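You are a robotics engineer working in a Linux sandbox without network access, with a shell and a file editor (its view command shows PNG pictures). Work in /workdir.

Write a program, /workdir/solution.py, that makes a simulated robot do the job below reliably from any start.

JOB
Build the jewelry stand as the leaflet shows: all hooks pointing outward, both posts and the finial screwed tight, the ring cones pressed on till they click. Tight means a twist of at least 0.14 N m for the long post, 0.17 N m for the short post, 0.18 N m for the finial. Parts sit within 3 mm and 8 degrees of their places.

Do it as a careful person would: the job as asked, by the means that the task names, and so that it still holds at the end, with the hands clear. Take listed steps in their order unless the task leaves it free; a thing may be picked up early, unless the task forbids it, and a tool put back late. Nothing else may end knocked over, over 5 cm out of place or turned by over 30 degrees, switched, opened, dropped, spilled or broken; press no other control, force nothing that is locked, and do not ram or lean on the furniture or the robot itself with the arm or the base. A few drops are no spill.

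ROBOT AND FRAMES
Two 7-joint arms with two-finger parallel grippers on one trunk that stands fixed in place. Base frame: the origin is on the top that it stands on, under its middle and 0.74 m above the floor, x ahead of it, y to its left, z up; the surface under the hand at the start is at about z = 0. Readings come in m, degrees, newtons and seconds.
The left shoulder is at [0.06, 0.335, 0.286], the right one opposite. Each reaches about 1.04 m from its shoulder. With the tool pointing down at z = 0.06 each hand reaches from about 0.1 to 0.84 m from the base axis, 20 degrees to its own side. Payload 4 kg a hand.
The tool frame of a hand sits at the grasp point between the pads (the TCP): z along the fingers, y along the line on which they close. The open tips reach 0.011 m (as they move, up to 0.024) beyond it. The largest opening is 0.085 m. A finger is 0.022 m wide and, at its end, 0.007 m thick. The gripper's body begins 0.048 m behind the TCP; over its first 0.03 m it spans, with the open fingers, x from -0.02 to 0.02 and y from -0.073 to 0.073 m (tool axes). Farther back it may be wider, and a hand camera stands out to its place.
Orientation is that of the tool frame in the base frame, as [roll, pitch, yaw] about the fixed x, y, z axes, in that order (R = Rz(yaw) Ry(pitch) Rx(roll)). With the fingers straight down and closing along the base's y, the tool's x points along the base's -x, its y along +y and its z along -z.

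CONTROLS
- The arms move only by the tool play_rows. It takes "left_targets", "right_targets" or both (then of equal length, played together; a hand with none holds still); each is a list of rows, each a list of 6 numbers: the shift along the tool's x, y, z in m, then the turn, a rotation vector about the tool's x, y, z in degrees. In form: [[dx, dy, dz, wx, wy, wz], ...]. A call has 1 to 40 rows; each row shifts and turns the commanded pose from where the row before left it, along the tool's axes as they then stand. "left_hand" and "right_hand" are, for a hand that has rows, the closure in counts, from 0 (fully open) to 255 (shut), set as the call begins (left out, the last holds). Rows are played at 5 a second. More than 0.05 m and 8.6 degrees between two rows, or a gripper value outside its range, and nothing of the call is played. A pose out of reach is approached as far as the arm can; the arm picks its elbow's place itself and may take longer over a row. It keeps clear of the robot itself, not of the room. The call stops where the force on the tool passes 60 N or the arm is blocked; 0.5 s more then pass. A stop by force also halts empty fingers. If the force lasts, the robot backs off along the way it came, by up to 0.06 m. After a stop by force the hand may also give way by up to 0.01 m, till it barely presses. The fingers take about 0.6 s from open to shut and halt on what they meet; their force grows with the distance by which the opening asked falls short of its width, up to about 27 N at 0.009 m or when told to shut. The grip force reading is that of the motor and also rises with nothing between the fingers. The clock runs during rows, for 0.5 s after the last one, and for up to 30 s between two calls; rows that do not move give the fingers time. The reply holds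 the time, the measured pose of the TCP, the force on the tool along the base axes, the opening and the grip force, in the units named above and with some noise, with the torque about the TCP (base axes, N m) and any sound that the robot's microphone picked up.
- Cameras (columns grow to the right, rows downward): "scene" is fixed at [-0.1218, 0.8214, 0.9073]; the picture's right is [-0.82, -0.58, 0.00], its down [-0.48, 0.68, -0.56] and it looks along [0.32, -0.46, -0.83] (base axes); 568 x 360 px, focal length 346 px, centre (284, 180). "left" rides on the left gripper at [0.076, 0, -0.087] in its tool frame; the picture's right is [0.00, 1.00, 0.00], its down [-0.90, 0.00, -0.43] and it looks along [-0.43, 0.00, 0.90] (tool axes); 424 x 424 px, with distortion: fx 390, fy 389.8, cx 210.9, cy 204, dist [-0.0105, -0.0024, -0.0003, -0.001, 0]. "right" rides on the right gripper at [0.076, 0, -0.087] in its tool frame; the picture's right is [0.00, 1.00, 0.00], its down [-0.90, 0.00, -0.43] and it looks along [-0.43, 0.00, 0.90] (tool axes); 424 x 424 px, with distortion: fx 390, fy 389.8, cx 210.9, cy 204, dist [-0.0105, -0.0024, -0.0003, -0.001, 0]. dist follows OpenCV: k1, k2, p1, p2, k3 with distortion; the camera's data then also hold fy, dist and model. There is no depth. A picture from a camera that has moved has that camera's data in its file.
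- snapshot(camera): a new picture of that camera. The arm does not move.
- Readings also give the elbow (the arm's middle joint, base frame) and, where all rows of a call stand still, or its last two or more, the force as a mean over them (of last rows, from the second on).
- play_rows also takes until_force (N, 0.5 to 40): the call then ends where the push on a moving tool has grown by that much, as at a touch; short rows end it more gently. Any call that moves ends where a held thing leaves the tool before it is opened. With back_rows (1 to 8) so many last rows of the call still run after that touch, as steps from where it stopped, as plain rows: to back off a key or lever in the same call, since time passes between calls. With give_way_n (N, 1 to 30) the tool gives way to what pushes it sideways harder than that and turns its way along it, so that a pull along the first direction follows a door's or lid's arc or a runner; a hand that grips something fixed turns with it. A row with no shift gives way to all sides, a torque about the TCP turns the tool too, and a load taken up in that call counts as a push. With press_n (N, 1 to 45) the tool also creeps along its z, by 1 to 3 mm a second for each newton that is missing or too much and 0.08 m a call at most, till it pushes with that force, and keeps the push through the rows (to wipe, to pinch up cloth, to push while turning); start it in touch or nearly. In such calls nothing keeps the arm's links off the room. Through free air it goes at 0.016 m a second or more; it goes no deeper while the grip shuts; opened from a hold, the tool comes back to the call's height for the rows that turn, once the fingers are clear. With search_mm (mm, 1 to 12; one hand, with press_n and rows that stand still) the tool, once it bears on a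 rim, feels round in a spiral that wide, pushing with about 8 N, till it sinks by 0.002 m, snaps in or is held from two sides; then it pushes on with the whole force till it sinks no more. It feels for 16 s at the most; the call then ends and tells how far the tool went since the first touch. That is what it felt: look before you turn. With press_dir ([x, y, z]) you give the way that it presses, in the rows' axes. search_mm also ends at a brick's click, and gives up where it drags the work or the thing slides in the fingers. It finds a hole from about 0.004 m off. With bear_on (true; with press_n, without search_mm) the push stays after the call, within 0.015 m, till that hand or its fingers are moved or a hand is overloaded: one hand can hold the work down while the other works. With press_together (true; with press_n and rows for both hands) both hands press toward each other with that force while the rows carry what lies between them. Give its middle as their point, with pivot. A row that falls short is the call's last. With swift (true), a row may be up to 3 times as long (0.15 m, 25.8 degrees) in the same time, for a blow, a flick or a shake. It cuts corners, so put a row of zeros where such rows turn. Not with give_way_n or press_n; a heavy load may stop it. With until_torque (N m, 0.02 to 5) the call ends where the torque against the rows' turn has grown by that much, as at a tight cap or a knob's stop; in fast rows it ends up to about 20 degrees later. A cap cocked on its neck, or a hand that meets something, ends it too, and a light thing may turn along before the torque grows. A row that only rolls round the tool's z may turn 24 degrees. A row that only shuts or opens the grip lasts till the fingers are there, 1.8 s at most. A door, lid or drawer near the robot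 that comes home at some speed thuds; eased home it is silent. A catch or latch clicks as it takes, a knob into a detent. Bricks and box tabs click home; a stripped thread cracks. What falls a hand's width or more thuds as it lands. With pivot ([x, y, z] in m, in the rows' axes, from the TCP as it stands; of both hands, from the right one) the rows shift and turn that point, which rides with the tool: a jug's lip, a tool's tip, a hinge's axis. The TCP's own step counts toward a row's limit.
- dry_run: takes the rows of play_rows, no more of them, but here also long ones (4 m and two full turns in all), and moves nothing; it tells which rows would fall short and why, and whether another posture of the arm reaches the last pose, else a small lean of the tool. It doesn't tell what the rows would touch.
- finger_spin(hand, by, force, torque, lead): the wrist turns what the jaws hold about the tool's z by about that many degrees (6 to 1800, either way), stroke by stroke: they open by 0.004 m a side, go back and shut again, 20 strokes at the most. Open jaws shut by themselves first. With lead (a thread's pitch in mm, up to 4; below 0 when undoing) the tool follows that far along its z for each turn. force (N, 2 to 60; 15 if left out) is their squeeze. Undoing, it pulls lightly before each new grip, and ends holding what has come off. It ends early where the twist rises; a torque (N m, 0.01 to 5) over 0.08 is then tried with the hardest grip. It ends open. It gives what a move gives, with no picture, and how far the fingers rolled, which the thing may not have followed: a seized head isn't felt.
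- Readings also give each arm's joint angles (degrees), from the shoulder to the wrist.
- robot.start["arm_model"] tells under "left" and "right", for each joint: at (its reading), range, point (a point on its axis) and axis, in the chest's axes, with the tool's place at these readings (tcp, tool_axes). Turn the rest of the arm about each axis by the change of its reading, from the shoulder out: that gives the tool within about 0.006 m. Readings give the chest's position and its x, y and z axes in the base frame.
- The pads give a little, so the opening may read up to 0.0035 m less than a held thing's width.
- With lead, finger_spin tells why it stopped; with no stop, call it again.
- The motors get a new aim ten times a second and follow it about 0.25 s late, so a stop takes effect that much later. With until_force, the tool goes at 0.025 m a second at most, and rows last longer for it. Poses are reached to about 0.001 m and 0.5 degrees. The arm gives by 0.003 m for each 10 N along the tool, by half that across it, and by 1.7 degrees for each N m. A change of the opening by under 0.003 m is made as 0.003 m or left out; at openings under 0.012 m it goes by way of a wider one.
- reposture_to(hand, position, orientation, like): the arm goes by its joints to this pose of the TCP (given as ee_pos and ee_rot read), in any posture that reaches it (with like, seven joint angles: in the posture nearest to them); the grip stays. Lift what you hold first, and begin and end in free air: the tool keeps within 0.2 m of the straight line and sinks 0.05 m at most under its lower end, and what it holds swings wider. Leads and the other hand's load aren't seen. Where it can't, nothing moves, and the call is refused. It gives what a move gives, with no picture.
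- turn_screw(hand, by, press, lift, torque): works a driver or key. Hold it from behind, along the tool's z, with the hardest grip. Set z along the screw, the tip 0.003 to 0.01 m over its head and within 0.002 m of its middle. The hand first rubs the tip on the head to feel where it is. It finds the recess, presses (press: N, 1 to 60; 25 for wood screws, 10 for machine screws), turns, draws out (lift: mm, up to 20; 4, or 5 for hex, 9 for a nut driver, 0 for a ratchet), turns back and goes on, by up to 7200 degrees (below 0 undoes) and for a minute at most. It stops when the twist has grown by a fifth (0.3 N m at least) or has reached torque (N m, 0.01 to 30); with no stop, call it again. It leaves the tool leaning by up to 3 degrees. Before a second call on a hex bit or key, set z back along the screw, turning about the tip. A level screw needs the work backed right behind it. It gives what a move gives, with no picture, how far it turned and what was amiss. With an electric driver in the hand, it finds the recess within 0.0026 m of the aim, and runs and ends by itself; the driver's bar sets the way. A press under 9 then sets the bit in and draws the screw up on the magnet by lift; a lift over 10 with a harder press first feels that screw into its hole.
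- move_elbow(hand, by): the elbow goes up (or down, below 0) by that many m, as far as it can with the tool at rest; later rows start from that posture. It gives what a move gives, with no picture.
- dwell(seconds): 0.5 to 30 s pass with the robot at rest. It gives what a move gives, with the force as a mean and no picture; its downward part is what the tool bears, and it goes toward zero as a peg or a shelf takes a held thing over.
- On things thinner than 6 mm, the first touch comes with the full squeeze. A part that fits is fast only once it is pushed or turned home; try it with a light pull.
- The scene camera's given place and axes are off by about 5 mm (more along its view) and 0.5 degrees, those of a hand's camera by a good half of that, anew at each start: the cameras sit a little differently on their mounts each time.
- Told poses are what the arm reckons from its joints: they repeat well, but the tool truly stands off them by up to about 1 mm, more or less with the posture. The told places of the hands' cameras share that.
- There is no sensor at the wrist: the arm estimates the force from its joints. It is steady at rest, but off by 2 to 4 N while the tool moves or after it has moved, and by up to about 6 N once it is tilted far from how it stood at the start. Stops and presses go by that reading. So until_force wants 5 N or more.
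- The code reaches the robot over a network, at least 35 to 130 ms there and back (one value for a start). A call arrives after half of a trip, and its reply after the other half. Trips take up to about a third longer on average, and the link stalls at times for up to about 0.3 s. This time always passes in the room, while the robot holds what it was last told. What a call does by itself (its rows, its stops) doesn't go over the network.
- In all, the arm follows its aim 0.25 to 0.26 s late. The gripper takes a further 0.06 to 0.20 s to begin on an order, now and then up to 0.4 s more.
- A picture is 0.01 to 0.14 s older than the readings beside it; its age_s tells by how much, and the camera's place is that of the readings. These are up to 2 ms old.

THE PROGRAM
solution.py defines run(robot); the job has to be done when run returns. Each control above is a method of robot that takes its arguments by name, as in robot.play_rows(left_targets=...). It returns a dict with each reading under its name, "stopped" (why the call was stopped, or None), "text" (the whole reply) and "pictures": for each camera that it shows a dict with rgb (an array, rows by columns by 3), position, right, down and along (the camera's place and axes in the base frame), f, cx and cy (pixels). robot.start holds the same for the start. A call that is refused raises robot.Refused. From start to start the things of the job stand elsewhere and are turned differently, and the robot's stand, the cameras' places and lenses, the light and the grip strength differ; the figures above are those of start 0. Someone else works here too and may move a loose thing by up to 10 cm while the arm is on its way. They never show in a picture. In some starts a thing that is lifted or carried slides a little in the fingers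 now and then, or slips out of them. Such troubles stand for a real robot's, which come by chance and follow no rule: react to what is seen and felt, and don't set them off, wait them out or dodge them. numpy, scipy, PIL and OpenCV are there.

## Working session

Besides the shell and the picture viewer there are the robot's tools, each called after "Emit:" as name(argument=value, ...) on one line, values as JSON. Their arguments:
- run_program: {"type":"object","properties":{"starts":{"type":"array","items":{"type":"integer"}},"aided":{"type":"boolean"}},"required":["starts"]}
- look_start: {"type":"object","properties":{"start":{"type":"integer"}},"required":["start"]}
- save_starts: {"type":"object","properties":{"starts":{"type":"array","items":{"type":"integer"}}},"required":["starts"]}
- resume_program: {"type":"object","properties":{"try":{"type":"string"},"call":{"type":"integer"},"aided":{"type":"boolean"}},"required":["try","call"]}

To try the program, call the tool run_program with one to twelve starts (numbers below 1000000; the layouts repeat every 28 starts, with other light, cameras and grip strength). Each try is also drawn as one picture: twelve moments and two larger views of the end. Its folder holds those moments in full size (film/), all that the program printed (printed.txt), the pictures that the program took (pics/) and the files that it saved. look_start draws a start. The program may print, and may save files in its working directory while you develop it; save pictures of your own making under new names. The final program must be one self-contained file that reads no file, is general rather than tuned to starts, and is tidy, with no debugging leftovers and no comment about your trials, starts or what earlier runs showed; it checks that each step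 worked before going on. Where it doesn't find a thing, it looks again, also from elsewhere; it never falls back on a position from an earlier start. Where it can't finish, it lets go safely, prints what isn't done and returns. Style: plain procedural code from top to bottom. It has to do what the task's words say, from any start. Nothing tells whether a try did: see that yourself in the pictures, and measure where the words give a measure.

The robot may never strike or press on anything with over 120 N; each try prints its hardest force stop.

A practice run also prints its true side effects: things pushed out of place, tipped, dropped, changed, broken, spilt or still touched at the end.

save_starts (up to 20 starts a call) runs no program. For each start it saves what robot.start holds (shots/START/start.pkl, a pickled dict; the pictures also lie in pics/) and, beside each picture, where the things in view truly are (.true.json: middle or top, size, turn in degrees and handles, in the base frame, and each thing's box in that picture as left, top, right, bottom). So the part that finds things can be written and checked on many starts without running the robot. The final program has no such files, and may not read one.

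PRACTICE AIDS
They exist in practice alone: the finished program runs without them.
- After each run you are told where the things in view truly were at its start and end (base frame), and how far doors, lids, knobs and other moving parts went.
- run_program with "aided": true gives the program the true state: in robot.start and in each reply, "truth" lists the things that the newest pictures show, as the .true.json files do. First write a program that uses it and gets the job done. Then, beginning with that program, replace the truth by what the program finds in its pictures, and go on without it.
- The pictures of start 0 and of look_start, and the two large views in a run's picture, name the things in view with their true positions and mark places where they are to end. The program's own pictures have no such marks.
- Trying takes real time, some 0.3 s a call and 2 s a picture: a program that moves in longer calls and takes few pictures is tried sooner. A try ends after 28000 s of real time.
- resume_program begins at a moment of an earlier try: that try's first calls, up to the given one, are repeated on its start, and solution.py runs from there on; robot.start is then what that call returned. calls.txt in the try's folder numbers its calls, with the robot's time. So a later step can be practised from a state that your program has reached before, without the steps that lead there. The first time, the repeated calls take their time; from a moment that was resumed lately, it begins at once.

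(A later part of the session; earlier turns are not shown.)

Emit:
run_program(starts=[0,1,2,4,5,8,11,13,15,18,22,25], aided=true)

```text
start 0: the program ran to its end; ended at 74 s after 36 calls; force stops 0; side effects: none; picture: runs/008_start0/film.png
truly, at the start (base frame, m): marble slab middle [0.29, 0.25, 0.016], turned -90.0 degrees; earring dish middle [0.132, 0.675, 0.013], turned -169.0 degrees; two-sided mirror middle [0.369, 0.499, 0.041], turned -87.0 degrees; six-way hub middle [0.46, 0.276, 0.013], turned -48.0 degrees; long hook middle [0.39, -0.033, 0.007], turned -126.0 degrees; long hook middle [0.508, 0.093, 0.007], turned 133.0 degrees; long hook middle [0.411, -0.163, 0.007], turned 1.0 degrees; four-way hub middle [0.47, 0.625, 0.013], turned 163.0 degrees; short hook middle [0.338, 0.62, 0.007], turned 101.0 degrees; short hook middle [0.231, 0.755, 0.007], turned 95.0 degrees; short hook middle [0.244, 0.452, 0.007], turned -80.0 degrees; short hook middle [0.591, 0.5, 0.007], turned -21.0 degrees; ring cone middle [0.243, 0.037, 0.008], turned -134.0 degrees; ring cone middle [0.163, 0.281, 0.008], turned 9.0 degrees; ring cone middle [0.115, -0.003, 0.008], turned -116.0 degrees; long post middle [0.472, 0.167, 0.054], turned -111.0 degrees
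truly, at the end (base frame, m): marble slab middle [0.29, 0.25, 0.016], turned -90.0 degrees; earring dish middle [0.132, 0.675, 0.013], turned -169.0 degrees; two-sided mirror middle [0.369, 0.499, 0.041], turned -87.0 degrees; six-way hub middle [0.46, 0.276, 0.013], turned -48.0 degrees; long hook middle [0.39, -0.033, 0.007], turned -126.0 degrees; long hook middle [0.508, 0.093, 0.007], turned 133.0 degrees; long hook middle [0.411, -0.163, 0.007], turned 1.0 degrees; long hook middle [0.222, -0.179, 0.007], turned -167.0 degrees; four-way hub middle [0.47, 0.625, 0.013], turned 163.0 degrees; short hook middle [0.338, 0.62, 0.007], turned 101.0 degrees; short hook middle [0.231, 0.755, 0.007], turned 95.0 degrees; short hook middle [0.244, 0.452, 0.007], turned -80.0 degrees; short hook middle [0.591, 0.5, 0.007], turned -21.0 degrees; ring cone middle [0.243, 0.037, 0.008], turned -134.0 degrees; long post middle [0.472, 0.167, 0.054], turned -111.0 degrees; short post middle [0.476, 0.451, 0.013], turned 111.0 degrees
13 74.1 49.82410979270935

start 1: the program ran to its end; ended at 75 s after 40 calls; force stops 0; side effects: none; picture: runs/008_start1/film.png
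truly, at the start (base frame, m): marble slab middle [0.29, 0.25, 0.016], turned -90.0 degrees; earring dish middle [0.422, 0.292, 0.013], turned -12.0 degrees; two-sided mirror middle [0.361, 0.458, 0.041], turned -99.0 degrees; six-way hub middle [0.453, 0.01, 0.013], turned -70.0 degrees; long hook middle [0.158, 0.261, 0.007], turned 105.0 degrees; long hook middle [0.366, -0.278, 0.007], turned 108.0 degrees; long hook middle [0.311, -0.018, 0.02], turned -163.0 degrees; long hook middle [0.118, 0.034, 0.007], turned 159.0 degrees; long hook middle [0.365, -0.107, 0.007], turned 93.0 degrees; four-way hub middle [0.531, 0.571, 0.013], turned -84.0 degrees; short hook middle [0.357, 0.574, 0.007], turned 151.0 degrees; short hook middle [0.435, 0.562, 0.007], turned -145.0 degrees; short hook middle [0.38, 0.693, 0.007], turned -169.0 degrees; ring cone middle [0.486, 0.211, 0.008], turned 154.0 degrees; ring cone middle [0.056, 0.207, 0.008], turned 7.0 degrees; ring cone middle [0.504, -0.115, 0.008], turned 113.0 degrees
truly, at the end (base frame, m): marble slab middle [0.29, 0.25, 0.016], turned -90.0 degrees; earring dish middle [0.422, 0.292, 0.013], turned -12.0 degrees; two-sided mirror middle [0.361, 0.458, 0.041], turned -99.0 degrees; six-way hub middle [0.453, 0.01, 0.013], turned -70.0 degrees; long hook middle [0.158, 0.261, 0.007], turned 105.0 degrees; long hook middle [0.366, -0.278, 0.007], turned 108.0 degrees; long hook middle [0.118, 0.034, 0.007], turned 159.0 degrees; four-way hub middle [0.531, 0.571, 0.013], turned -84.0 degrees; short hook middle [0.357, 0.574, 0.007], turned 151.0 degrees; short hook middle [0.435, 0.562, 0.007], turned -145.0 degrees; short hook middle [0.38, 0.693, 0.007], turned -169.0 degrees; ring cone middle [0.056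, 0.207, 0.008], turned 7.0 degrees; ring cone middle [0.504, -0.115, 0.008], turned 113.0 degrees; long post middle [0.403, 0.149, 0.054], turned -57.0 degrees; short post middle [0.463, 0.451, 0.013], turned -113.0 degrees; finial middle [0.141, 0.198, 0.014], turned 5.0 degrees
15 74.9 51.48546552658081

start 2: the program ran to its end; ended at 77 s after 43 calls; force stops 0; side effects: none; picture: runs/008_start2/film.png
truly, at the start (base frame, m): marble slab middle [0.285, -0.148, 0.016], turned -90.0 degrees; earring dish middle [0.146, 0.033, 0.013], turned -146.0 degrees; two-sided mirror middle [0.318, 0.07, 0.041], turned -101.0 degrees; six-way hub middle [0.495, -0.368, 0.013], turned -84.0 degrees; long hook middle [0.125, -0.125, 0.007], turned 32.0 degrees; long hook middle [0.442, -0.141, 0.007], turned 123.0 degrees; long hook middle [0.136, -0.2, 0.007], turned -9.0 degrees; long hook middle [0.172, -0.574, 0.007], turned -71.0 degrees; long hook middle [0.512, -0.48, 0.007], turned -128.0 degrees; long hook middle [0.161, -0.376, 0.007], turned -158.0 degrees; four-way hub middle [0.5, 0.173, 0.013], turned 76.0 degrees; short hook middle [0.351, 0.216, 0.007], turned 142.0 degrees; ring cone middle [0.406, -0.273, 0.008], turned 98.0 degrees; ring cone middle [0.149, -0.344, 0.008], turned -69.0 degrees; ring cone middle [0.247, -0.554, 0.008], turned -38.0 degrees; long post middle [0.482, -0.217, 0.054], turned -85.0 degrees
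truly, at the end (base frame, m): marble slab middle [0.285, -0.148, 0.016], turned -90.0 degrees; earring dish middle [0.146, 0.033, 0.013], turned -146.0 degrees; two-sided mirror middle [0.318, 0.07, 0.041], turned -101.0 degrees; six-way hub middle [0.495, -0.368, 0.013], turned -84.0 degrees; long hook middle [0.442, -0.141, 0.007], turned 123.0 degrees; long hook middle [0.136, -0.2, 0.007], turned -9.0 degrees; long hook middle [0.172, -0.574, 0.007], turned -71.0 degrees; long hook middle [0.512, -0.48, 0.007], turned -128.0 degrees; long hook middle [0.161, -0.376, 0.007], turned -158.0 degrees; four-way hub middle [0.5, 0.173, 0.013], turned 76.0 degrees; short hook middle [0.351, 0.216, 0.007], turned 142.0 degrees; short hook middle [0.155, 0.308, 0.007], turned 79.0 degrees; short hook middle [0.232, 0.136, 0.008], turned 73.0 degrees; ring cone middle [0.406, -0.273, 0.008], turned 98.0 degrees; ring cone middle [0.149, -0.344, 0.008], turned -69.0 degrees; ring cone middle [0.247, -0.554, 0.008], turned -38.0 degrees
16 76.6 55.85691165924072

start 4: the program ran to its end; ended at 69 s after 36 calls; force stops 0; side effects: none; picture: runs/008_start4/film.png
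truly, at the start (base frame, m): marble slab middle [0.29, 0.25, 0.016], turned -90.0 degrees; earring dish middle [0.129, 0.426, 0.013], turned -31.0 degrees; two-sided mirror middle [0.378, 0.497, 0.041], turned -56.0 degrees; six-way hub middle [0.187, -0.007, 0.013], turned -119.0 degrees; long hook middle [0.408, 0.041, 0.007], turned -22.0 degrees; long hook middle [0.405, -0.098, 0.007], turned -122.0 degrees; long hook middle [0.55, -0.05, 0.007], turned 61.0 degrees; long hook middle [0.266, -0.07, 0.005], turned 98.0 degrees; four-way hub middle [0.446, 0.385, 0.013], turned 94.0 degrees; short hook middle [0.359, 0.613, 0.007], turned -98.0 degrees; short hook middle [0.484, 0.525, 0.007], turned -15.0 degrees; short hook middle [0.129, 0.651, 0.007], turned 52.0 degrees; short hook middle [0.16, 0.33, 0.007], turned -85.0 degrees; ring cone middle [0.468, 0.179, 0.008], turned 158.0 degrees; ring cone middle [0.428, -0.184, 0.008], turned -40.0 degrees; ring cone middle [0.154, 0.139, 0.008], turned -129.0 degrees
truly, at the end (base frame, m): marble slab middle [0.29, 0.25, 0.016], turned -90.0 degrees; earring dish middle [0.129, 0.426, 0.013], turned -31.0 degrees; two-sided mirror middle [0.378, 0.497, 0.041], turned -56.0 degrees; long hook middle [0.408, 0.041, 0.007], turned -22.0 degrees; long hook middle [0.405, -0.098, 0.007], turned -122.0 degrees; long hook middle [0.55, -0.05, 0.007], turned 61.0 degrees; long hook middle [0.266, -0.07, 0.005], turned 98.0 degrees; four-way hub middle [0.446, 0.385, 0.013], turned 94.0 degrees; short hook middle [0.359, 0.613, 0.007], turned -98.0 degrees; short hook middle [0.484, 0.525, 0.007], turned -15.0 degrees; short hook middle [0.129, 0.651, 0.007], turned 52.0 degrees; short hook middle [0.16,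 0.33, 0.007], turned -85.0 degrees; ring cone middle [0.468, 0.179, 0.008], turned 158.0 degrees; ring cone middle [0.428, -0.184, 0.008], turned -40.0 degrees; long post middle [0.4, 0.17, 0.054], turned -110.0 degrees; short post middle [0.138, 0.545, 0.013], turned -77.0 degrees
13 69.0 52.415441274642944

start 5: the program ran to its end; ended at 81 s after 42 calls; force stops 0; side effects: none; picture: runs/008_start5/film.png
truly, at the start (base frame, m): marble slab middle [0.277, 0.046, 0.016], turned -93.0 degrees; earring dish middle [0.185, 0.278, 0.013], turned 24.0 degrees; two-sided mirror middle [0.31, 0.258, 0.041], turned -95.0 degrees; six-way hub middle [0.47, -0.157, 0.013], turned 80.0 degrees; long hook middle [0.56, -0.26, 0.007], turned -22.0 degrees; long hook middle [0.375, -0.493, 0.007], turned -8.0 degrees; long hook middle [0.407, -0.48, 0.007], turned -17.0 degrees; long hook middle [0.126, -0.41, 0.007], turned 85.0 degrees; long hook middle [0.19, -0.163, 0.007], turned -111.0 degrees; long hook middle [0.494, -0.351, 0.009], turned -22.0 degrees; four-way hub middle [0.475, 0.278, 0.013], turned -91.0 degrees; short hook middle [0.312, 0.358, 0.007], turned 102.0 degrees; short hook middle [0.51, 0.035, 0.007], turned 99.0 degrees; short hook middle [0.417, 0.398, 0.007], turned 108.0 degrees; ring cone middle [0.46, -0.258, 0.008], turned 53.0 degrees; ring cone middle [0.1, -0.188, 0.008], turned -106.0 degrees
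truly, at the end (base frame, m): marble slab middle [0.277, 0.046, 0.016], turned -93.0 degrees; earring dish middle [0.185, 0.278, 0.013], turned 24.0 degrees; six-way hub middle [0.47, -0.157, 0.013], turned 80.0 degrees; long hook middle [0.56, -0.26, 0.007], turned -22.0 degrees; long hook middle [0.375, -0.493, 0.007], turned -8.0 degrees; long hook middle [0.407, -0.48, 0.007], turned -17.0 degrees; long hook middle [0.126, -0.41, 0.007], turned 85.0 degrees; long hook middle [0.494, -0.351, 0.009], turned -22.0 degrees; short hook middle [0.166, 0.559, 0.007], turned 71.0 degrees; short hook middle [0.51, 0.035, 0.007], turned 99.0 degrees; ring cone middle [0.46, -0.258, 0.008], turned 53.0 degrees; ring cone middle [0.1, -0.188, 0.008], turned -106.0 degrees; ring cone middle [0.149, -0.008, 0.008], turned -174.0 degrees; long post middle [0.435, 0.03, 0.054], turned -110.0 degrees; finial middle [0.495, -0.048, 0.014], turned -50.0 degrees; short hook holder middle [0.274, 0.42, 0.01], turned -90.0 degrees
16 80.8 60.4094614982605

start 8: the program ran to its end; ended at 71 s after 38 calls; force stops 0; side effects: none; picture: runs/008_start8/film.png
truly, at the start (base frame, m): marble slab middle [0.29, -0.25, 0.016], turned -90.0 degrees; earring dish middle [0.129, -0.09, 0.013], turned -11.0 degrees; two-sided mirror middle [0.346, -0.03, 0.041], turned -94.0 degrees; six-way hub middle [0.576, -0.48, 0.013], turned -87.0 degrees; long hook middle [0.166, -0.187, 0.007], turned 97.0 degrees; long hook middle [0.515, -0.695, 0.007], turned 24.0 degrees; long hook middle [0.45, -0.391, 0.007], turned 76.0 degrees; four-way hub middle [0.461, -0.015, 0.013], turned -8.0 degrees; short hook middle [0.153, 0.209, 0.007], turned 104.0 degrees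; short hook middle [0.188, 0.112, 0.007], turned 55.0 degrees; short hook middle [0.128, -0.002, 0.007], turned 51.0 degrees; ring cone middle [0.158, -0.384, 0.008], turned -152.0 degrees; ring cone middle [0.412, -0.558, 0.008], turned 36.0 degrees; ring cone middle [0.42, -0.643, 0.008], turned -178.0 degrees; long post middle [0.398, -0.292, 0.054], turned -106.0 degrees; short post middle [0.37, 0.064, 0.013], turned -105.0 degrees
truly, at the end (base frame, m): marble slab middle [0.29, -0.25, 0.016], turned -90.0 degrees; earring dish middle [0.129, -0.09, 0.013], turned -11.0 degrees; two-sided mirror middle [0.346, -0.03, 0.041], turned -94.0 degrees; six-way hub middle [0.576, -0.48, 0.013], turned -87.0 degrees; long hook middle [0.166, -0.187, 0.007], turned 97.0 degrees; long hook middle [0.515, -0.695, 0.007], turned 24.0 degrees; long hook middle [0.45, -0.391, 0.007], turned 76.0 degrees; four-way hub middle [0.461, -0.015, 0.013], turned -8.0 degrees; short hook middle [0.378, 0.154, 0.007], turned 157.0 degrees; short hook middle [0.153, 0.209, 0.007], turned 104.0 degrees; short hook middle [0.188, 0.112, 0.007], turned 55.0 degrees; short hook middle [0.128, -0.002, 0.007], turned 51.0 degrees; ring cone middle [0.158, -0.384, 0.008], turned -152.0 degrees; ring cone middle [0.412, -0.558, 0.008], turned 36.0 degrees; ring cone middle [0.42, -0.643, 0.008], turned -178.0 degrees; long post middle [0.398, -0.292, 0.054], turned -106.0 degrees
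14 70.6 50.01514458656311

start 11: the program ran to its end; ended at 75 s after 40 calls; force stops 0; side effects: none; picture: runs/008_start11/film.png
truly, at the start (base frame, m): marble slab middle [0.31, -0.055, 0.016], turned -90.0 degrees; earring dish middle [0.147, 0.089, 0.013], turned 34.0 degrees; two-sided mirror middle [0.284, 0.17, 0.041], turned -97.0 degrees; six-way hub middle [0.457, -0.293, 0.013], turned -93.0 degrees; long hook middle [0.126, -0.188, 0.007], turned -55.0 degrees; long hook middle [0.508, -0.519, 0.007], turned 175.0 degrees; long hook middle [0.193, -0.164, 0.007], turned 100.0 degrees; long hook middle [0.487, -0.198, 0.007], turned 177.0 degrees; long hook middle [0.504, -0.406, 0.007], turned 89.0 degrees; four-way hub middle [0.464, -0.026, 0.013], turned -174.0 degrees; short hook middle [0.351, 0.313, 0.007], turned 15.0 degrees; short hook middle [0.366, 0.445, 0.007], turned 14.0 degrees; short hook middle [0.433, 0.312, 0.007], turned -121.0 degrees; short hook middle [0.568, 0.169, 0.007], turned 132.0 degrees; ring cone middle [0.488, -0.119, 0.008], turned -123.0 degrees; ring cone middle [0.372, -0.297, 0.008], turned 88.0 degrees
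truly, at the end (base frame, m): marble slab middle [0.31, -0.055, 0.016], turned -90.0 degrees; earring dish middle [0.147, 0.089, 0.013], turned 34.0 degrees; two-sided mirror middle [0.284, 0.17, 0.041], turned -97.0 degrees; six-way hub middle [0.457, -0.293, 0.013], turned -93.0 degrees; long hook middle [0.126, -0.188, 0.007], turned -55.0 degrees; long hook middle [0.508, -0.519, 0.007], turned 175.0 degrees; long hook middle [0.193, -0.164, 0.007], turned 100.0 degrees; long hook middle [0.487, -0.198, 0.007], turned 177.0 degrees; long hook middle [0.504, -0.406, 0.007], turned 89.0 degrees; long hook middle [0.325, -0.589, 0.007], turned 44.0 degrees; four-way hub middle [0.464, -0.026, 0.013], turned -174.0 degrees; short hook middle [0.351, 0.313, 0.007], turned 15.0 degrees; short hook middle [0.366, 0.445, 0.007], turned 14.0 degrees; short hook middle [0.433, 0.312, 0.007], turned -121.0 degrees; short hook middle [0.568, 0.169, 0.007], turned 132.0 degrees; ring cone middle [0.488, -0.119, 0.008], turned -123.0 degrees
15 75.0 57.22426390647888

start 13: the program ran to its end; ended at 48 s after 27 calls; force stops 0; side effects: none; picture: runs/008_start13/film.png
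truly, at the start (base frame, m): marble slab middle [0.382, 0.254, 0.016], turned -135.0 degrees; earring dish middle [0.359, 0.456, 0.013], turned 11.0 degrees; two-sided mirror middle [0.601, 0.359, 0.041], turned -140.0 degrees; six-way hub middle [0.351, 0.004, 0.013], turned -138.0 degrees; long hook middle [0.526, 0.134, 0.007], turned -75.0 degrees; long hook middle [0.183, 0.086, 0.007], turned 7.0 degrees; long hook middle [0.037, 0.157, 0.009], turned 150.0 degrees; long hook middle [0.121, -0.083, 0.007], turned 50.0 degrees; long hook middle [0.226, -0.196, 0.007], turned -35.0 degrees; long hook middle [0.274, -0.058, 0.007], turned -113.0 degrees; four-way hub middle [0.661, 0.273, 0.013], turned -46.0 degrees; short hook middle [0.719, 0.449, 0.007], turned -46.0 degrees; short hook middle [0.531, 0.584, 0.007], turned -165.0 degrees; short hook middle [0.457, 0.474, 0.007], turned -52.0 degrees; short hook middle [0.64, 0.49, 0.007], turned 79.0 degrees; ring cone middle [0.449, 0.172, 0.008], turned 180.0 degrees
truly, at the end (base frame, m): marble slab middle [0.382, 0.254, 0.016], turned -135.0 degrees; earring dish middle [0.359, 0.456, 0.013], turned 11.0 degrees; two-sided mirror middle [0.601, 0.359, 0.041], turned -140.0 degrees; six-way hub middle [0.351, 0.004, 0.013], turned -138.0 degrees; long hook middle [0.526, 0.134, 0.007], turned -75.0 degrees; long hook middle [0.183, 0.086, 0.007], turned 7.0 degrees; long hook middle [0.037, 0.157, 0.009], turned 150.0 degrees; long hook middle [0.121, -0.083, 0.007], turned 50.0 degrees; long hook middle [0.226, -0.196, 0.007], turned -35.0 degrees; long hook middle [0.274, -0.058, 0.007], turned -113.0 degrees; four-way hub middle [0.661, 0.273, 0.013], turned -46.0 degrees; short hook middle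 [0.719, 0.449, 0.007], turned -46.0 degrees; short hook middle [0.531, 0.584, 0.007], turned -165.0 degrees; short hook middle [0.457, 0.474, 0.007], turned -52.0 degrees; short hook middle [0.64, 0.49, 0.007], turned 79.0 degrees; ring cone middle [0.449, 0.172, 0.008], turned 180.0 degrees
3 48.0 38.0712525844574

start 15: the program ran to its end; ended at 62 s after 34 calls; force stops 0; side effects: none; picture: runs/008_start15/film.png
truly, at the start (base frame, m): marble slab middle [0.289, 0.26, 0.016], turned -90.0 degrees; earring dish middle [0.562, 0.584, 0.013], turned -79.0 degrees; two-sided mirror middle [0.315, 0.466, 0.041], turned -90.0 degrees; six-way hub middle [0.449, 0.021, 0.013], turned -170.0 degrees; long hook middle [0.239, 0.004, 0.007], turned 169.0 degrees; long hook middle [0.134, -0.081, 0.007], turned -22.0 degrees; long hook middle [0.5, -0.176, 0.007], turned -36.0 degrees; long hook middle [0.133, 0.063, 0.007], turned 71.0 degrees; long hook middle [0.228, -0.059, 0.007], turned 173.0 degrees; long hook middle [0.575, -0.012, 0.007], turned -3.0 degrees; four-way hub middle [0.451, 0.337, 0.013], turned -50.0 degrees; short hook middle [0.472, 0.661, 0.007], turned -170.0 degrees; short hook middle [0.35, 0.71, 0.007], turned 119.0 degrees; short hook middle [0.426, 0.586, 0.007], turned 71.0 degrees; ring cone middle [0.386, -0.072, 0.008], turned 24.0 degrees; ring cone middle [0.129, -0.042, 0.008], turned -116.0 degrees
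truly, at the end (base frame, m): marble slab middle [0.289, 0.26, 0.016], turned -90.0 degrees; earring dish middle [0.562, 0.584, 0.013], turned -79.0 degrees; two-sided mirror middle [0.315, 0.466, 0.041], turned -90.0 degrees; six-way hub middle [0.449, 0.021, 0.013], turned -170.0 degrees; long hook middle [0.239, 0.004, 0.007], turned 169.0 degrees; long hook middle [0.134, -0.081, 0.007], turned -22.0 degrees; long hook middle [0.5, -0.176, 0.007], turned -36.0 degrees; long hook middle [0.133, 0.063, 0.007], turned 71.0 degrees; long hook middle [0.228, -0.059, 0.007], turned 173.0 degrees; long hook middle [0.575, -0.012, 0.007], turned -3.0 degrees; four-way hub middle [0.451, 0.337, 0.013], turned -50.0 degrees; short hook middle [0.472, 0.661, 0.007], turned -170.0 degrees; short hook middle [0.35, 0.71, 0.007], turned 119.0 degrees; short hook middle [0.426, 0.586, 0.007], turned 71.0 degrees; ring cone middle [0.386, -0.072, 0.008], turned 24.0 degrees; ring cone middle [0.129, -0.042, 0.008], turned -116.0 degrees
12 62.1 47.03805661201477

start 18: the program ran to its end; ended at 72 s after 40 calls; force stops 0; side effects: none; picture: runs/008_start18/film.png
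truly, at the start (base frame, m): marble slab middle [0.311, -0.243, 0.016], turned -88.0 degrees; earring dish middle [0.123, 0.077, 0.013], turned 95.0 degrees; two-sided mirror middle [0.315, -0.031, 0.041], turned -89.0 degrees; six-way hub middle [0.497, -0.524, 0.013], turned -69.0 degrees; long hook middle [0.071, -0.664, 0.007], turned -81.0 degrees; long hook middle [0.175, -0.65, 0.007], turned 65.0 degrees; long hook middle [0.235, -0.733, 0.009], turned -22.0 degrees; long hook middle [0.169, -0.37, 0.007], turned -97.0 degrees; long hook middle [0.202, -0.478, 0.007], turned 138.0 degrees; long hook middle [0.404, -0.671, 0.007], turned -77.0 degrees; four-way hub middle [0.468, -0.049, 0.013], turned -176.0 degrees; short hook middle [0.091, -0.058, 0.007], turned 132.0 degrees; short hook middle [0.23, 0.122, 0.008], turned -86.0 degrees; short hook middle [0.195, 0.038, 0.007], turned -83.0 degrees; ring cone middle [0.431, -0.154, 0.008], turned 100.0 degrees; ring cone middle [0.366, -0.77, 0.008], turned -134.0 degrees
truly, at the end (base frame, m): marble slab middle [0.311, -0.243, 0.016], turned -88.0 degrees; earring dish middle [0.123, 0.077, 0.013], turned 95.0 degrees; two-sided mirror middle [0.315, -0.031, 0.041], turned -89.0 degrees; six-way hub middle [0.497, -0.524, 0.013], turned -69.0 degrees; long hook middle [0.071, -0.664, 0.007], turned -81.0 degrees; long hook middle [0.175, -0.65, 0.007], turned 65.0 degrees; long hook middle [0.235, -0.733, 0.009], turned -22.0 degrees; long hook middle [0.169, -0.37, 0.007], turned -97.0 degrees; long hook middle [0.202, -0.478, 0.007], turned 138.0 degrees; long hook middle [0.404, -0.671, 0.007], turned -77.0 degrees; four-way hub middle [0.468, -0.049, 0.013], turned -176.0 degrees; short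 hook middle [0.091, -0.058, 0.007], turned 132.0 degrees; short hook middle [0.23, 0.122, 0.008], turned -86.0 degrees; short hook middle [0.195, 0.038, 0.007], turned -83.0 degrees; short hook middle [0.497, 0.17, 0.007], turned -134.0 degrees; ring cone middle [0.431, -0.154, 0.008], turned 100.0 degrees
15 72.0 54.22372508049011

start 22: the program ran to its end; ended at 78 s after 42 calls; force stops 0; side effects: none; picture: runs/008_start22/film.png
truly, at the start (base frame, m): marble slab middle [0.29, 0.05, 0.016], turned -90.0 degrees; earring dish middle [0.143, 0.268, 0.013], turned -103.0 degrees; two-sided mirror middle [0.367, 0.262, 0.041], turned -89.0 degrees; six-way hub middle [0.421, -0.154, 0.013], turned 90.0 degrees; long hook middle [0.088, -0.196, 0.007], turned 92.0 degrees; long hook middle [0.435, -0.363, 0.007], turned 154.0 degrees; long hook middle [0.283, -0.131, 0.014], turned 66.0 degrees; long hook middle [0.223, -0.361, 0.007], turned 4.0 degrees; long hook middle [0.206, -0.437, 0.007], turned -31.0 degrees; four-way hub middle [0.523, 0.36, 0.013], turned -169.0 degrees; short hook middle [0.371, 0.43, 0.007], turned -50.0 degrees; short hook middle [0.415, 0.151, 0.007], turned -45.0 degrees; ring cone middle [0.152, 0.012, 0.008], turned -98.0 degrees; ring cone middle [0.142, -0.112, 0.008], turned -13.0 degrees; ring cone middle [0.388, -0.26, 0.008], turned -126.0 degrees; long post middle [0.395, 0.035, 0.054], turned -55.0 degrees
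truly, at the end (base frame, m): marble slab middle [0.29, 0.05, 0.016], turned -90.0 degrees; earring dish middle [0.143, 0.268, 0.013], turned -103.0 degrees; six-way hub middle [0.421, -0.154, 0.013], turned 90.0 degrees; long hook middle [0.088, -0.196, 0.007], turned 92.0 degrees; long hook middle [0.435, -0.363, 0.007], turned 154.0 degrees; long hook middle [0.223, -0.361, 0.007], turned 4.0 degrees; long hook middle [0.206, -0.437, 0.007], turned -31.0 degrees; four-way hub middle [0.523, 0.36, 0.013], turned -169.0 degrees; ring cone middle [0.152, 0.012, 0.008], turned -98.0 degrees; ring cone middle [0.142, -0.112, 0.008], turned -13.0 degrees; ring cone middle [0.388, -0.26, 0.008], turned -126.0 degrees; long post middle [0.395, 0.035, 0.054], turned -55.0 degrees; short post middle [0.159, 0.114, 0.013], turned 80.0 degrees; short hook holder middle [0.275, 0.42, 0.01], turned -90.0 degrees
16 77.6 58.21226096153259

start 25: the program ran to its end; ended at 80 s after 42 calls; force stops 0; side effects: none; picture: runs/008_start25/film.png
truly, at the start (base frame, m): marble slab middle [0.279, -0.053, 0.016], turned -91.0 degrees; earring dish middle [0.171, 0.155, 0.013], turned 50.0 degrees; two-sided mirror middle [0.285, 0.155, 0.041], turned -72.0 degrees; six-way hub middle [0.461, -0.277, 0.013], turned -75.0 degrees; long hook middle [0.493, -0.039, 0.007], turned -106.0 degrees; long hook middle [0.14, -0.46, 0.007], turned 51.0 degrees; long hook middle [0.448, -0.589, 0.007], turned 122.0 degrees; long hook middle [0.111, -0.45, 0.007], turned -150.0 degrees; long hook middle [0.272, -0.337, 0.007], turned 97.0 degrees; long hook middle [0.392, -0.385, 0.007], turned 40.0 degrees; four-way hub middle [0.453, 0.331, 0.013],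 turned 12.0 degrees; short hook middle [0.391, 0.454, 0.007], turned 81.0 degrees; short hook middle [0.466, 0.041, 0.007], turned -17.0 degrees; short hook middle [0.193, 0.255, 0.007], turned -150.0 degrees; ring cone middle [0.141, -0.3, 0.008], turned 155.0 degrees; ring cone middle [0.226, -0.433, 0.008], turned -64.0 degrees
truly, at the end (base frame, m): marble slab middle [0.279, -0.053, 0.016], turned -91.0 degrees; two-sided mirror middle [0.285, 0.155, 0.041], turned -72.0 degrees; six-way hub middle [0.461, -0.277, 0.013], turned -75.0 degrees; long hook middle [0.493, -0.039, 0.007], turned -106.0 degrees; long hook middle [0.14, -0.46, 0.007], turned 51.0 degrees; long hook middle [0.448, -0.589, 0.007], turned 122.0 degrees; long hook middle [0.111, -0.45, 0.007], turned -150.0 degrees; long hook middle [0.272, -0.337, 0.007], turned 97.0 degrees; long hook middle [0.392, -0.385, 0.007], turned 40.0 degrees; four-way hub middle [0.453, 0.331, 0.013], turned 12.0 degrees; short hook middle [0.391, 0.454, 0.007], turned 81.0 degrees; short hook middle [0.466, 0.041, 0.007], turned -17.0 degrees; short hook middle [0.387, 0.155, 0.007], turned 4.0 degrees; ring cone middle [0.141, -0.3, 0.008], turned 155.0 degrees; ring cone middle [0.226, -0.433, 0.008], turned -64.0 degrees; ring cone middle [0.487, -0.408, 0.008], turned 174.0 degrees
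16 79.5 59.576120138168335
```

```bash
cd /workdir; grep -h calib runs/008_*/log.txt; grep -h -c REFUSED runs/008_*/log.txt | tr '\n' ' '; cut -c1-150 runs/008_start13/log.txt | tail -32; du -sh runs
```

```text
   56.5 calib left 0.9656419529837251 [ 0.0717 -0.3126  3.4724] [ 0.0558 -0.084  -0.0277]
   74.1 calib right 0.7815884476534296 [-0.9924  0.7041 -6.2431] [-0.0699  0.028   0.0438]
   57.9 calib left 0.9095022624434389 [ 2.8799 -3.8797 -0.2126] [ 0.0463 -0.0164  0.0691]
   74.9 calib right 0.7844827586206896 [ 0.4262  2.3638 -4.3922] [-0.0319 -0.0885 -0.1265]
   43.8 calib left 0.9397810218978102 [-1.0035 -1.2142 -2.4284] [ 0.0016  0.0533 -0.0049]
   75.0 calib right 0.967984934086629 [-1.1811  0.136  -0.8207] [-0.0175 -0.1582 -0.1389]
   44.4 calib left 0.9061371841155235 [0.1056 0.1954 2.2959] [-0.0054  0.1521  0.2337]
    calibrate(hand, [view for view in views if view["camera"] == hand])
  File "solution.py", line 717, in calibrate
  File "solution.py", line 665, in calibrate
   44.5 calib left 0.9169675090252708 [ 0.3594 -0.8363 -4.6709] [-0.082  -0.159  -0.1674]
   62.1 calib right 0.8046875 [-0.4903 -0.4781  6.3753] [ 0.0589 -0.0992 -0.1851]
   28.1 calib left 0.922077922077922 [ 2.9932 -2.3496  7.3804] [ 0.008   0.1855 -0.1938]
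   72.0 calib right 0.9483985765124555 [-0.3751 -0.343  -4.6787] [-0.0579 -0.02    0.0181]
   41.4 calib left 0.9256900212314225 [ 0.7362 -3.034   7.8345] [0.1228 0.0105 0.1022]
   76.6 calib right 0.987410071942446 [-1.7215  0.8678  1.135 ] [ 0.065  -0.0157  0.1099]
   48.8 calib left 0.9678030303030303 [-1.4131 -1.2626 -2.912 ] [-0.0451  0.0653  0.1784]
   77.6 calib right 0.78 [-5.7863 -0.4011 -0.1003] [-0.0443  0.0031  0.0146]
   45.9 calib left 0.9252873563218391 [ 1.8658 -0.3551  0.1357] [-0.1236  0.0899 -0.0291]
   79.5 calib right 0.9641509433962264 [-0.8451  0.9587 -0.3918] [-0.0107  0.2623  0.2792]
   51.3 calib left 0.9728813559322034 [-0.5026  1.5156 -1.7081] [0.0198 0.1115 0.1561]
   69.0 calib right 0.7791164658634538 [-4.3792  0.4718  0.8646] [-0.0884 -0.0007  0.2688]
   42.9 calib left 0.9615384615384616 [ 1.2967 -0.8444  3.1231] [ 0.1048  0.0094 -0.225 ]
   80.8 calib right 0.8514680483592401 [0.0592 6.2161 4.3194] [-0.1094  0.0549  0.0768]
   24.1 calib left 0.9649805447470817 [ 2.1162 -2.5402  1.5499] [-0.0218  0.0465 -0.3395]
   70.6 calib right 0.8519134775374376 [-0.8644  1.4964 -1.5928] [-0.0984  0.0856  0.0729]
0 0 0 0 0 0 0 0 0 0 0 0    23.0   #11 picture 5 left
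   25.4   #12 reposture_to left {} [0.5722, 0.192, 0.4934] F [-0.2, -0.7, -0.7] T [0.06, -0.05, 0.07] w 0.0851 2.0 
   25.4   #13 picture 6 left
   30.3   #14 reposture_to left {} [0.0141, 0.1591, 0.41] F [-2.0, -2.5, 0.8] T [0.63, -0.23, 0.0] w 0.0851 4.0 
   30.3   #15 picture 7 left
   32.8   #16 reposture_to left {} [0.0601, -0.0079, 0.4475] F [-3.9, -1.1, 0.2] T [0.23, -0.44, 0.25] w 0.0851 2.0 
   32.8   #17 picture 8 left
   39.1   #18 reposture_to left {} [0.5193, 0.5954, 0.4924] F [1.1, 0.1, 0.3] T [-0.23, 0.07, 0.2] w 0.0851 5.0 
   39.1   #19 picture 9 left
   40.1   #20 reposture_to left {} [0.5194, 0.5949, 0.4926] F [1.1, 0.1, 0.2] T [-0.23, 0.05, 0.2] w 0.0851 5.0 
   41.6   #21 play_rows left {'left_hand': 210} [0.5194, 0.5949, 0.4925] F [1.1, 0.1, 0.2] T [-0.22, 0.05, 0.2] w 0.0152  ["left joints allow a turn a
   41.6   #22 picture 10 left
   43.0   #23 play_rows left {'left_hand': 120} [0.5194, 0.5949, 0.4925] F [1.1, 0.1, 0.2] T [-0.24, 0.05, 0.21] w 0.0452  ["left joints allow a turn 
   43.0   #24 picture 11 left
   44.4   #25 play_rows left {'left_hand': 0} [0.5194, 0.5949, 0.4925] F [1.1, 0.1, 0.2] T [-0.22, 0.05, 0.22] w 0.0851  ["left joints allow a turn ab
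   44.4   #26 picture 12 left
   44.4 calib left 0.9061371841155235 [0.1056 0.1954 2.2959] [-0.0054  0.1521  0.2337]
   48.0   #27 reposture_to left {} [0.0596, 0.5357, 0.383] F [-2.2, -1.1, 0.8] T [0.19, -0.12, -0.02] w 0.0851 3.0 
   48.0 Traceback (most recent call last):
  File "solution.py", line 725, in run
    views += sweep_table()
             ~~~~~~~~~~~^^
  File "solution.py", line 659, in sweep_table
    calibrate(hand, [view for view in views if view["camera"] == hand])
    ~~~~~~~~~^^^^^^^^^^^^^^^^^^^^^^^^^^^^^^^^^^^^^^^^^^^^^^^^^^^^^^^^^^
  File "solution.py", line 717, in calibrate
    m = _cal(hand, views)
  File "solution.py", line 665, in calibrate
    travel(hand, max(views, key=lambda view: view["table"][230:400].mean())["joints"])
                 ~~~^^^^^^^^^^^^^^^^^^^^^^^^^^^^^^^^^^^^^^^^^^^^^^^^^^^^^^^
ValueError: max() iterable argument is empty

433M	runs
```

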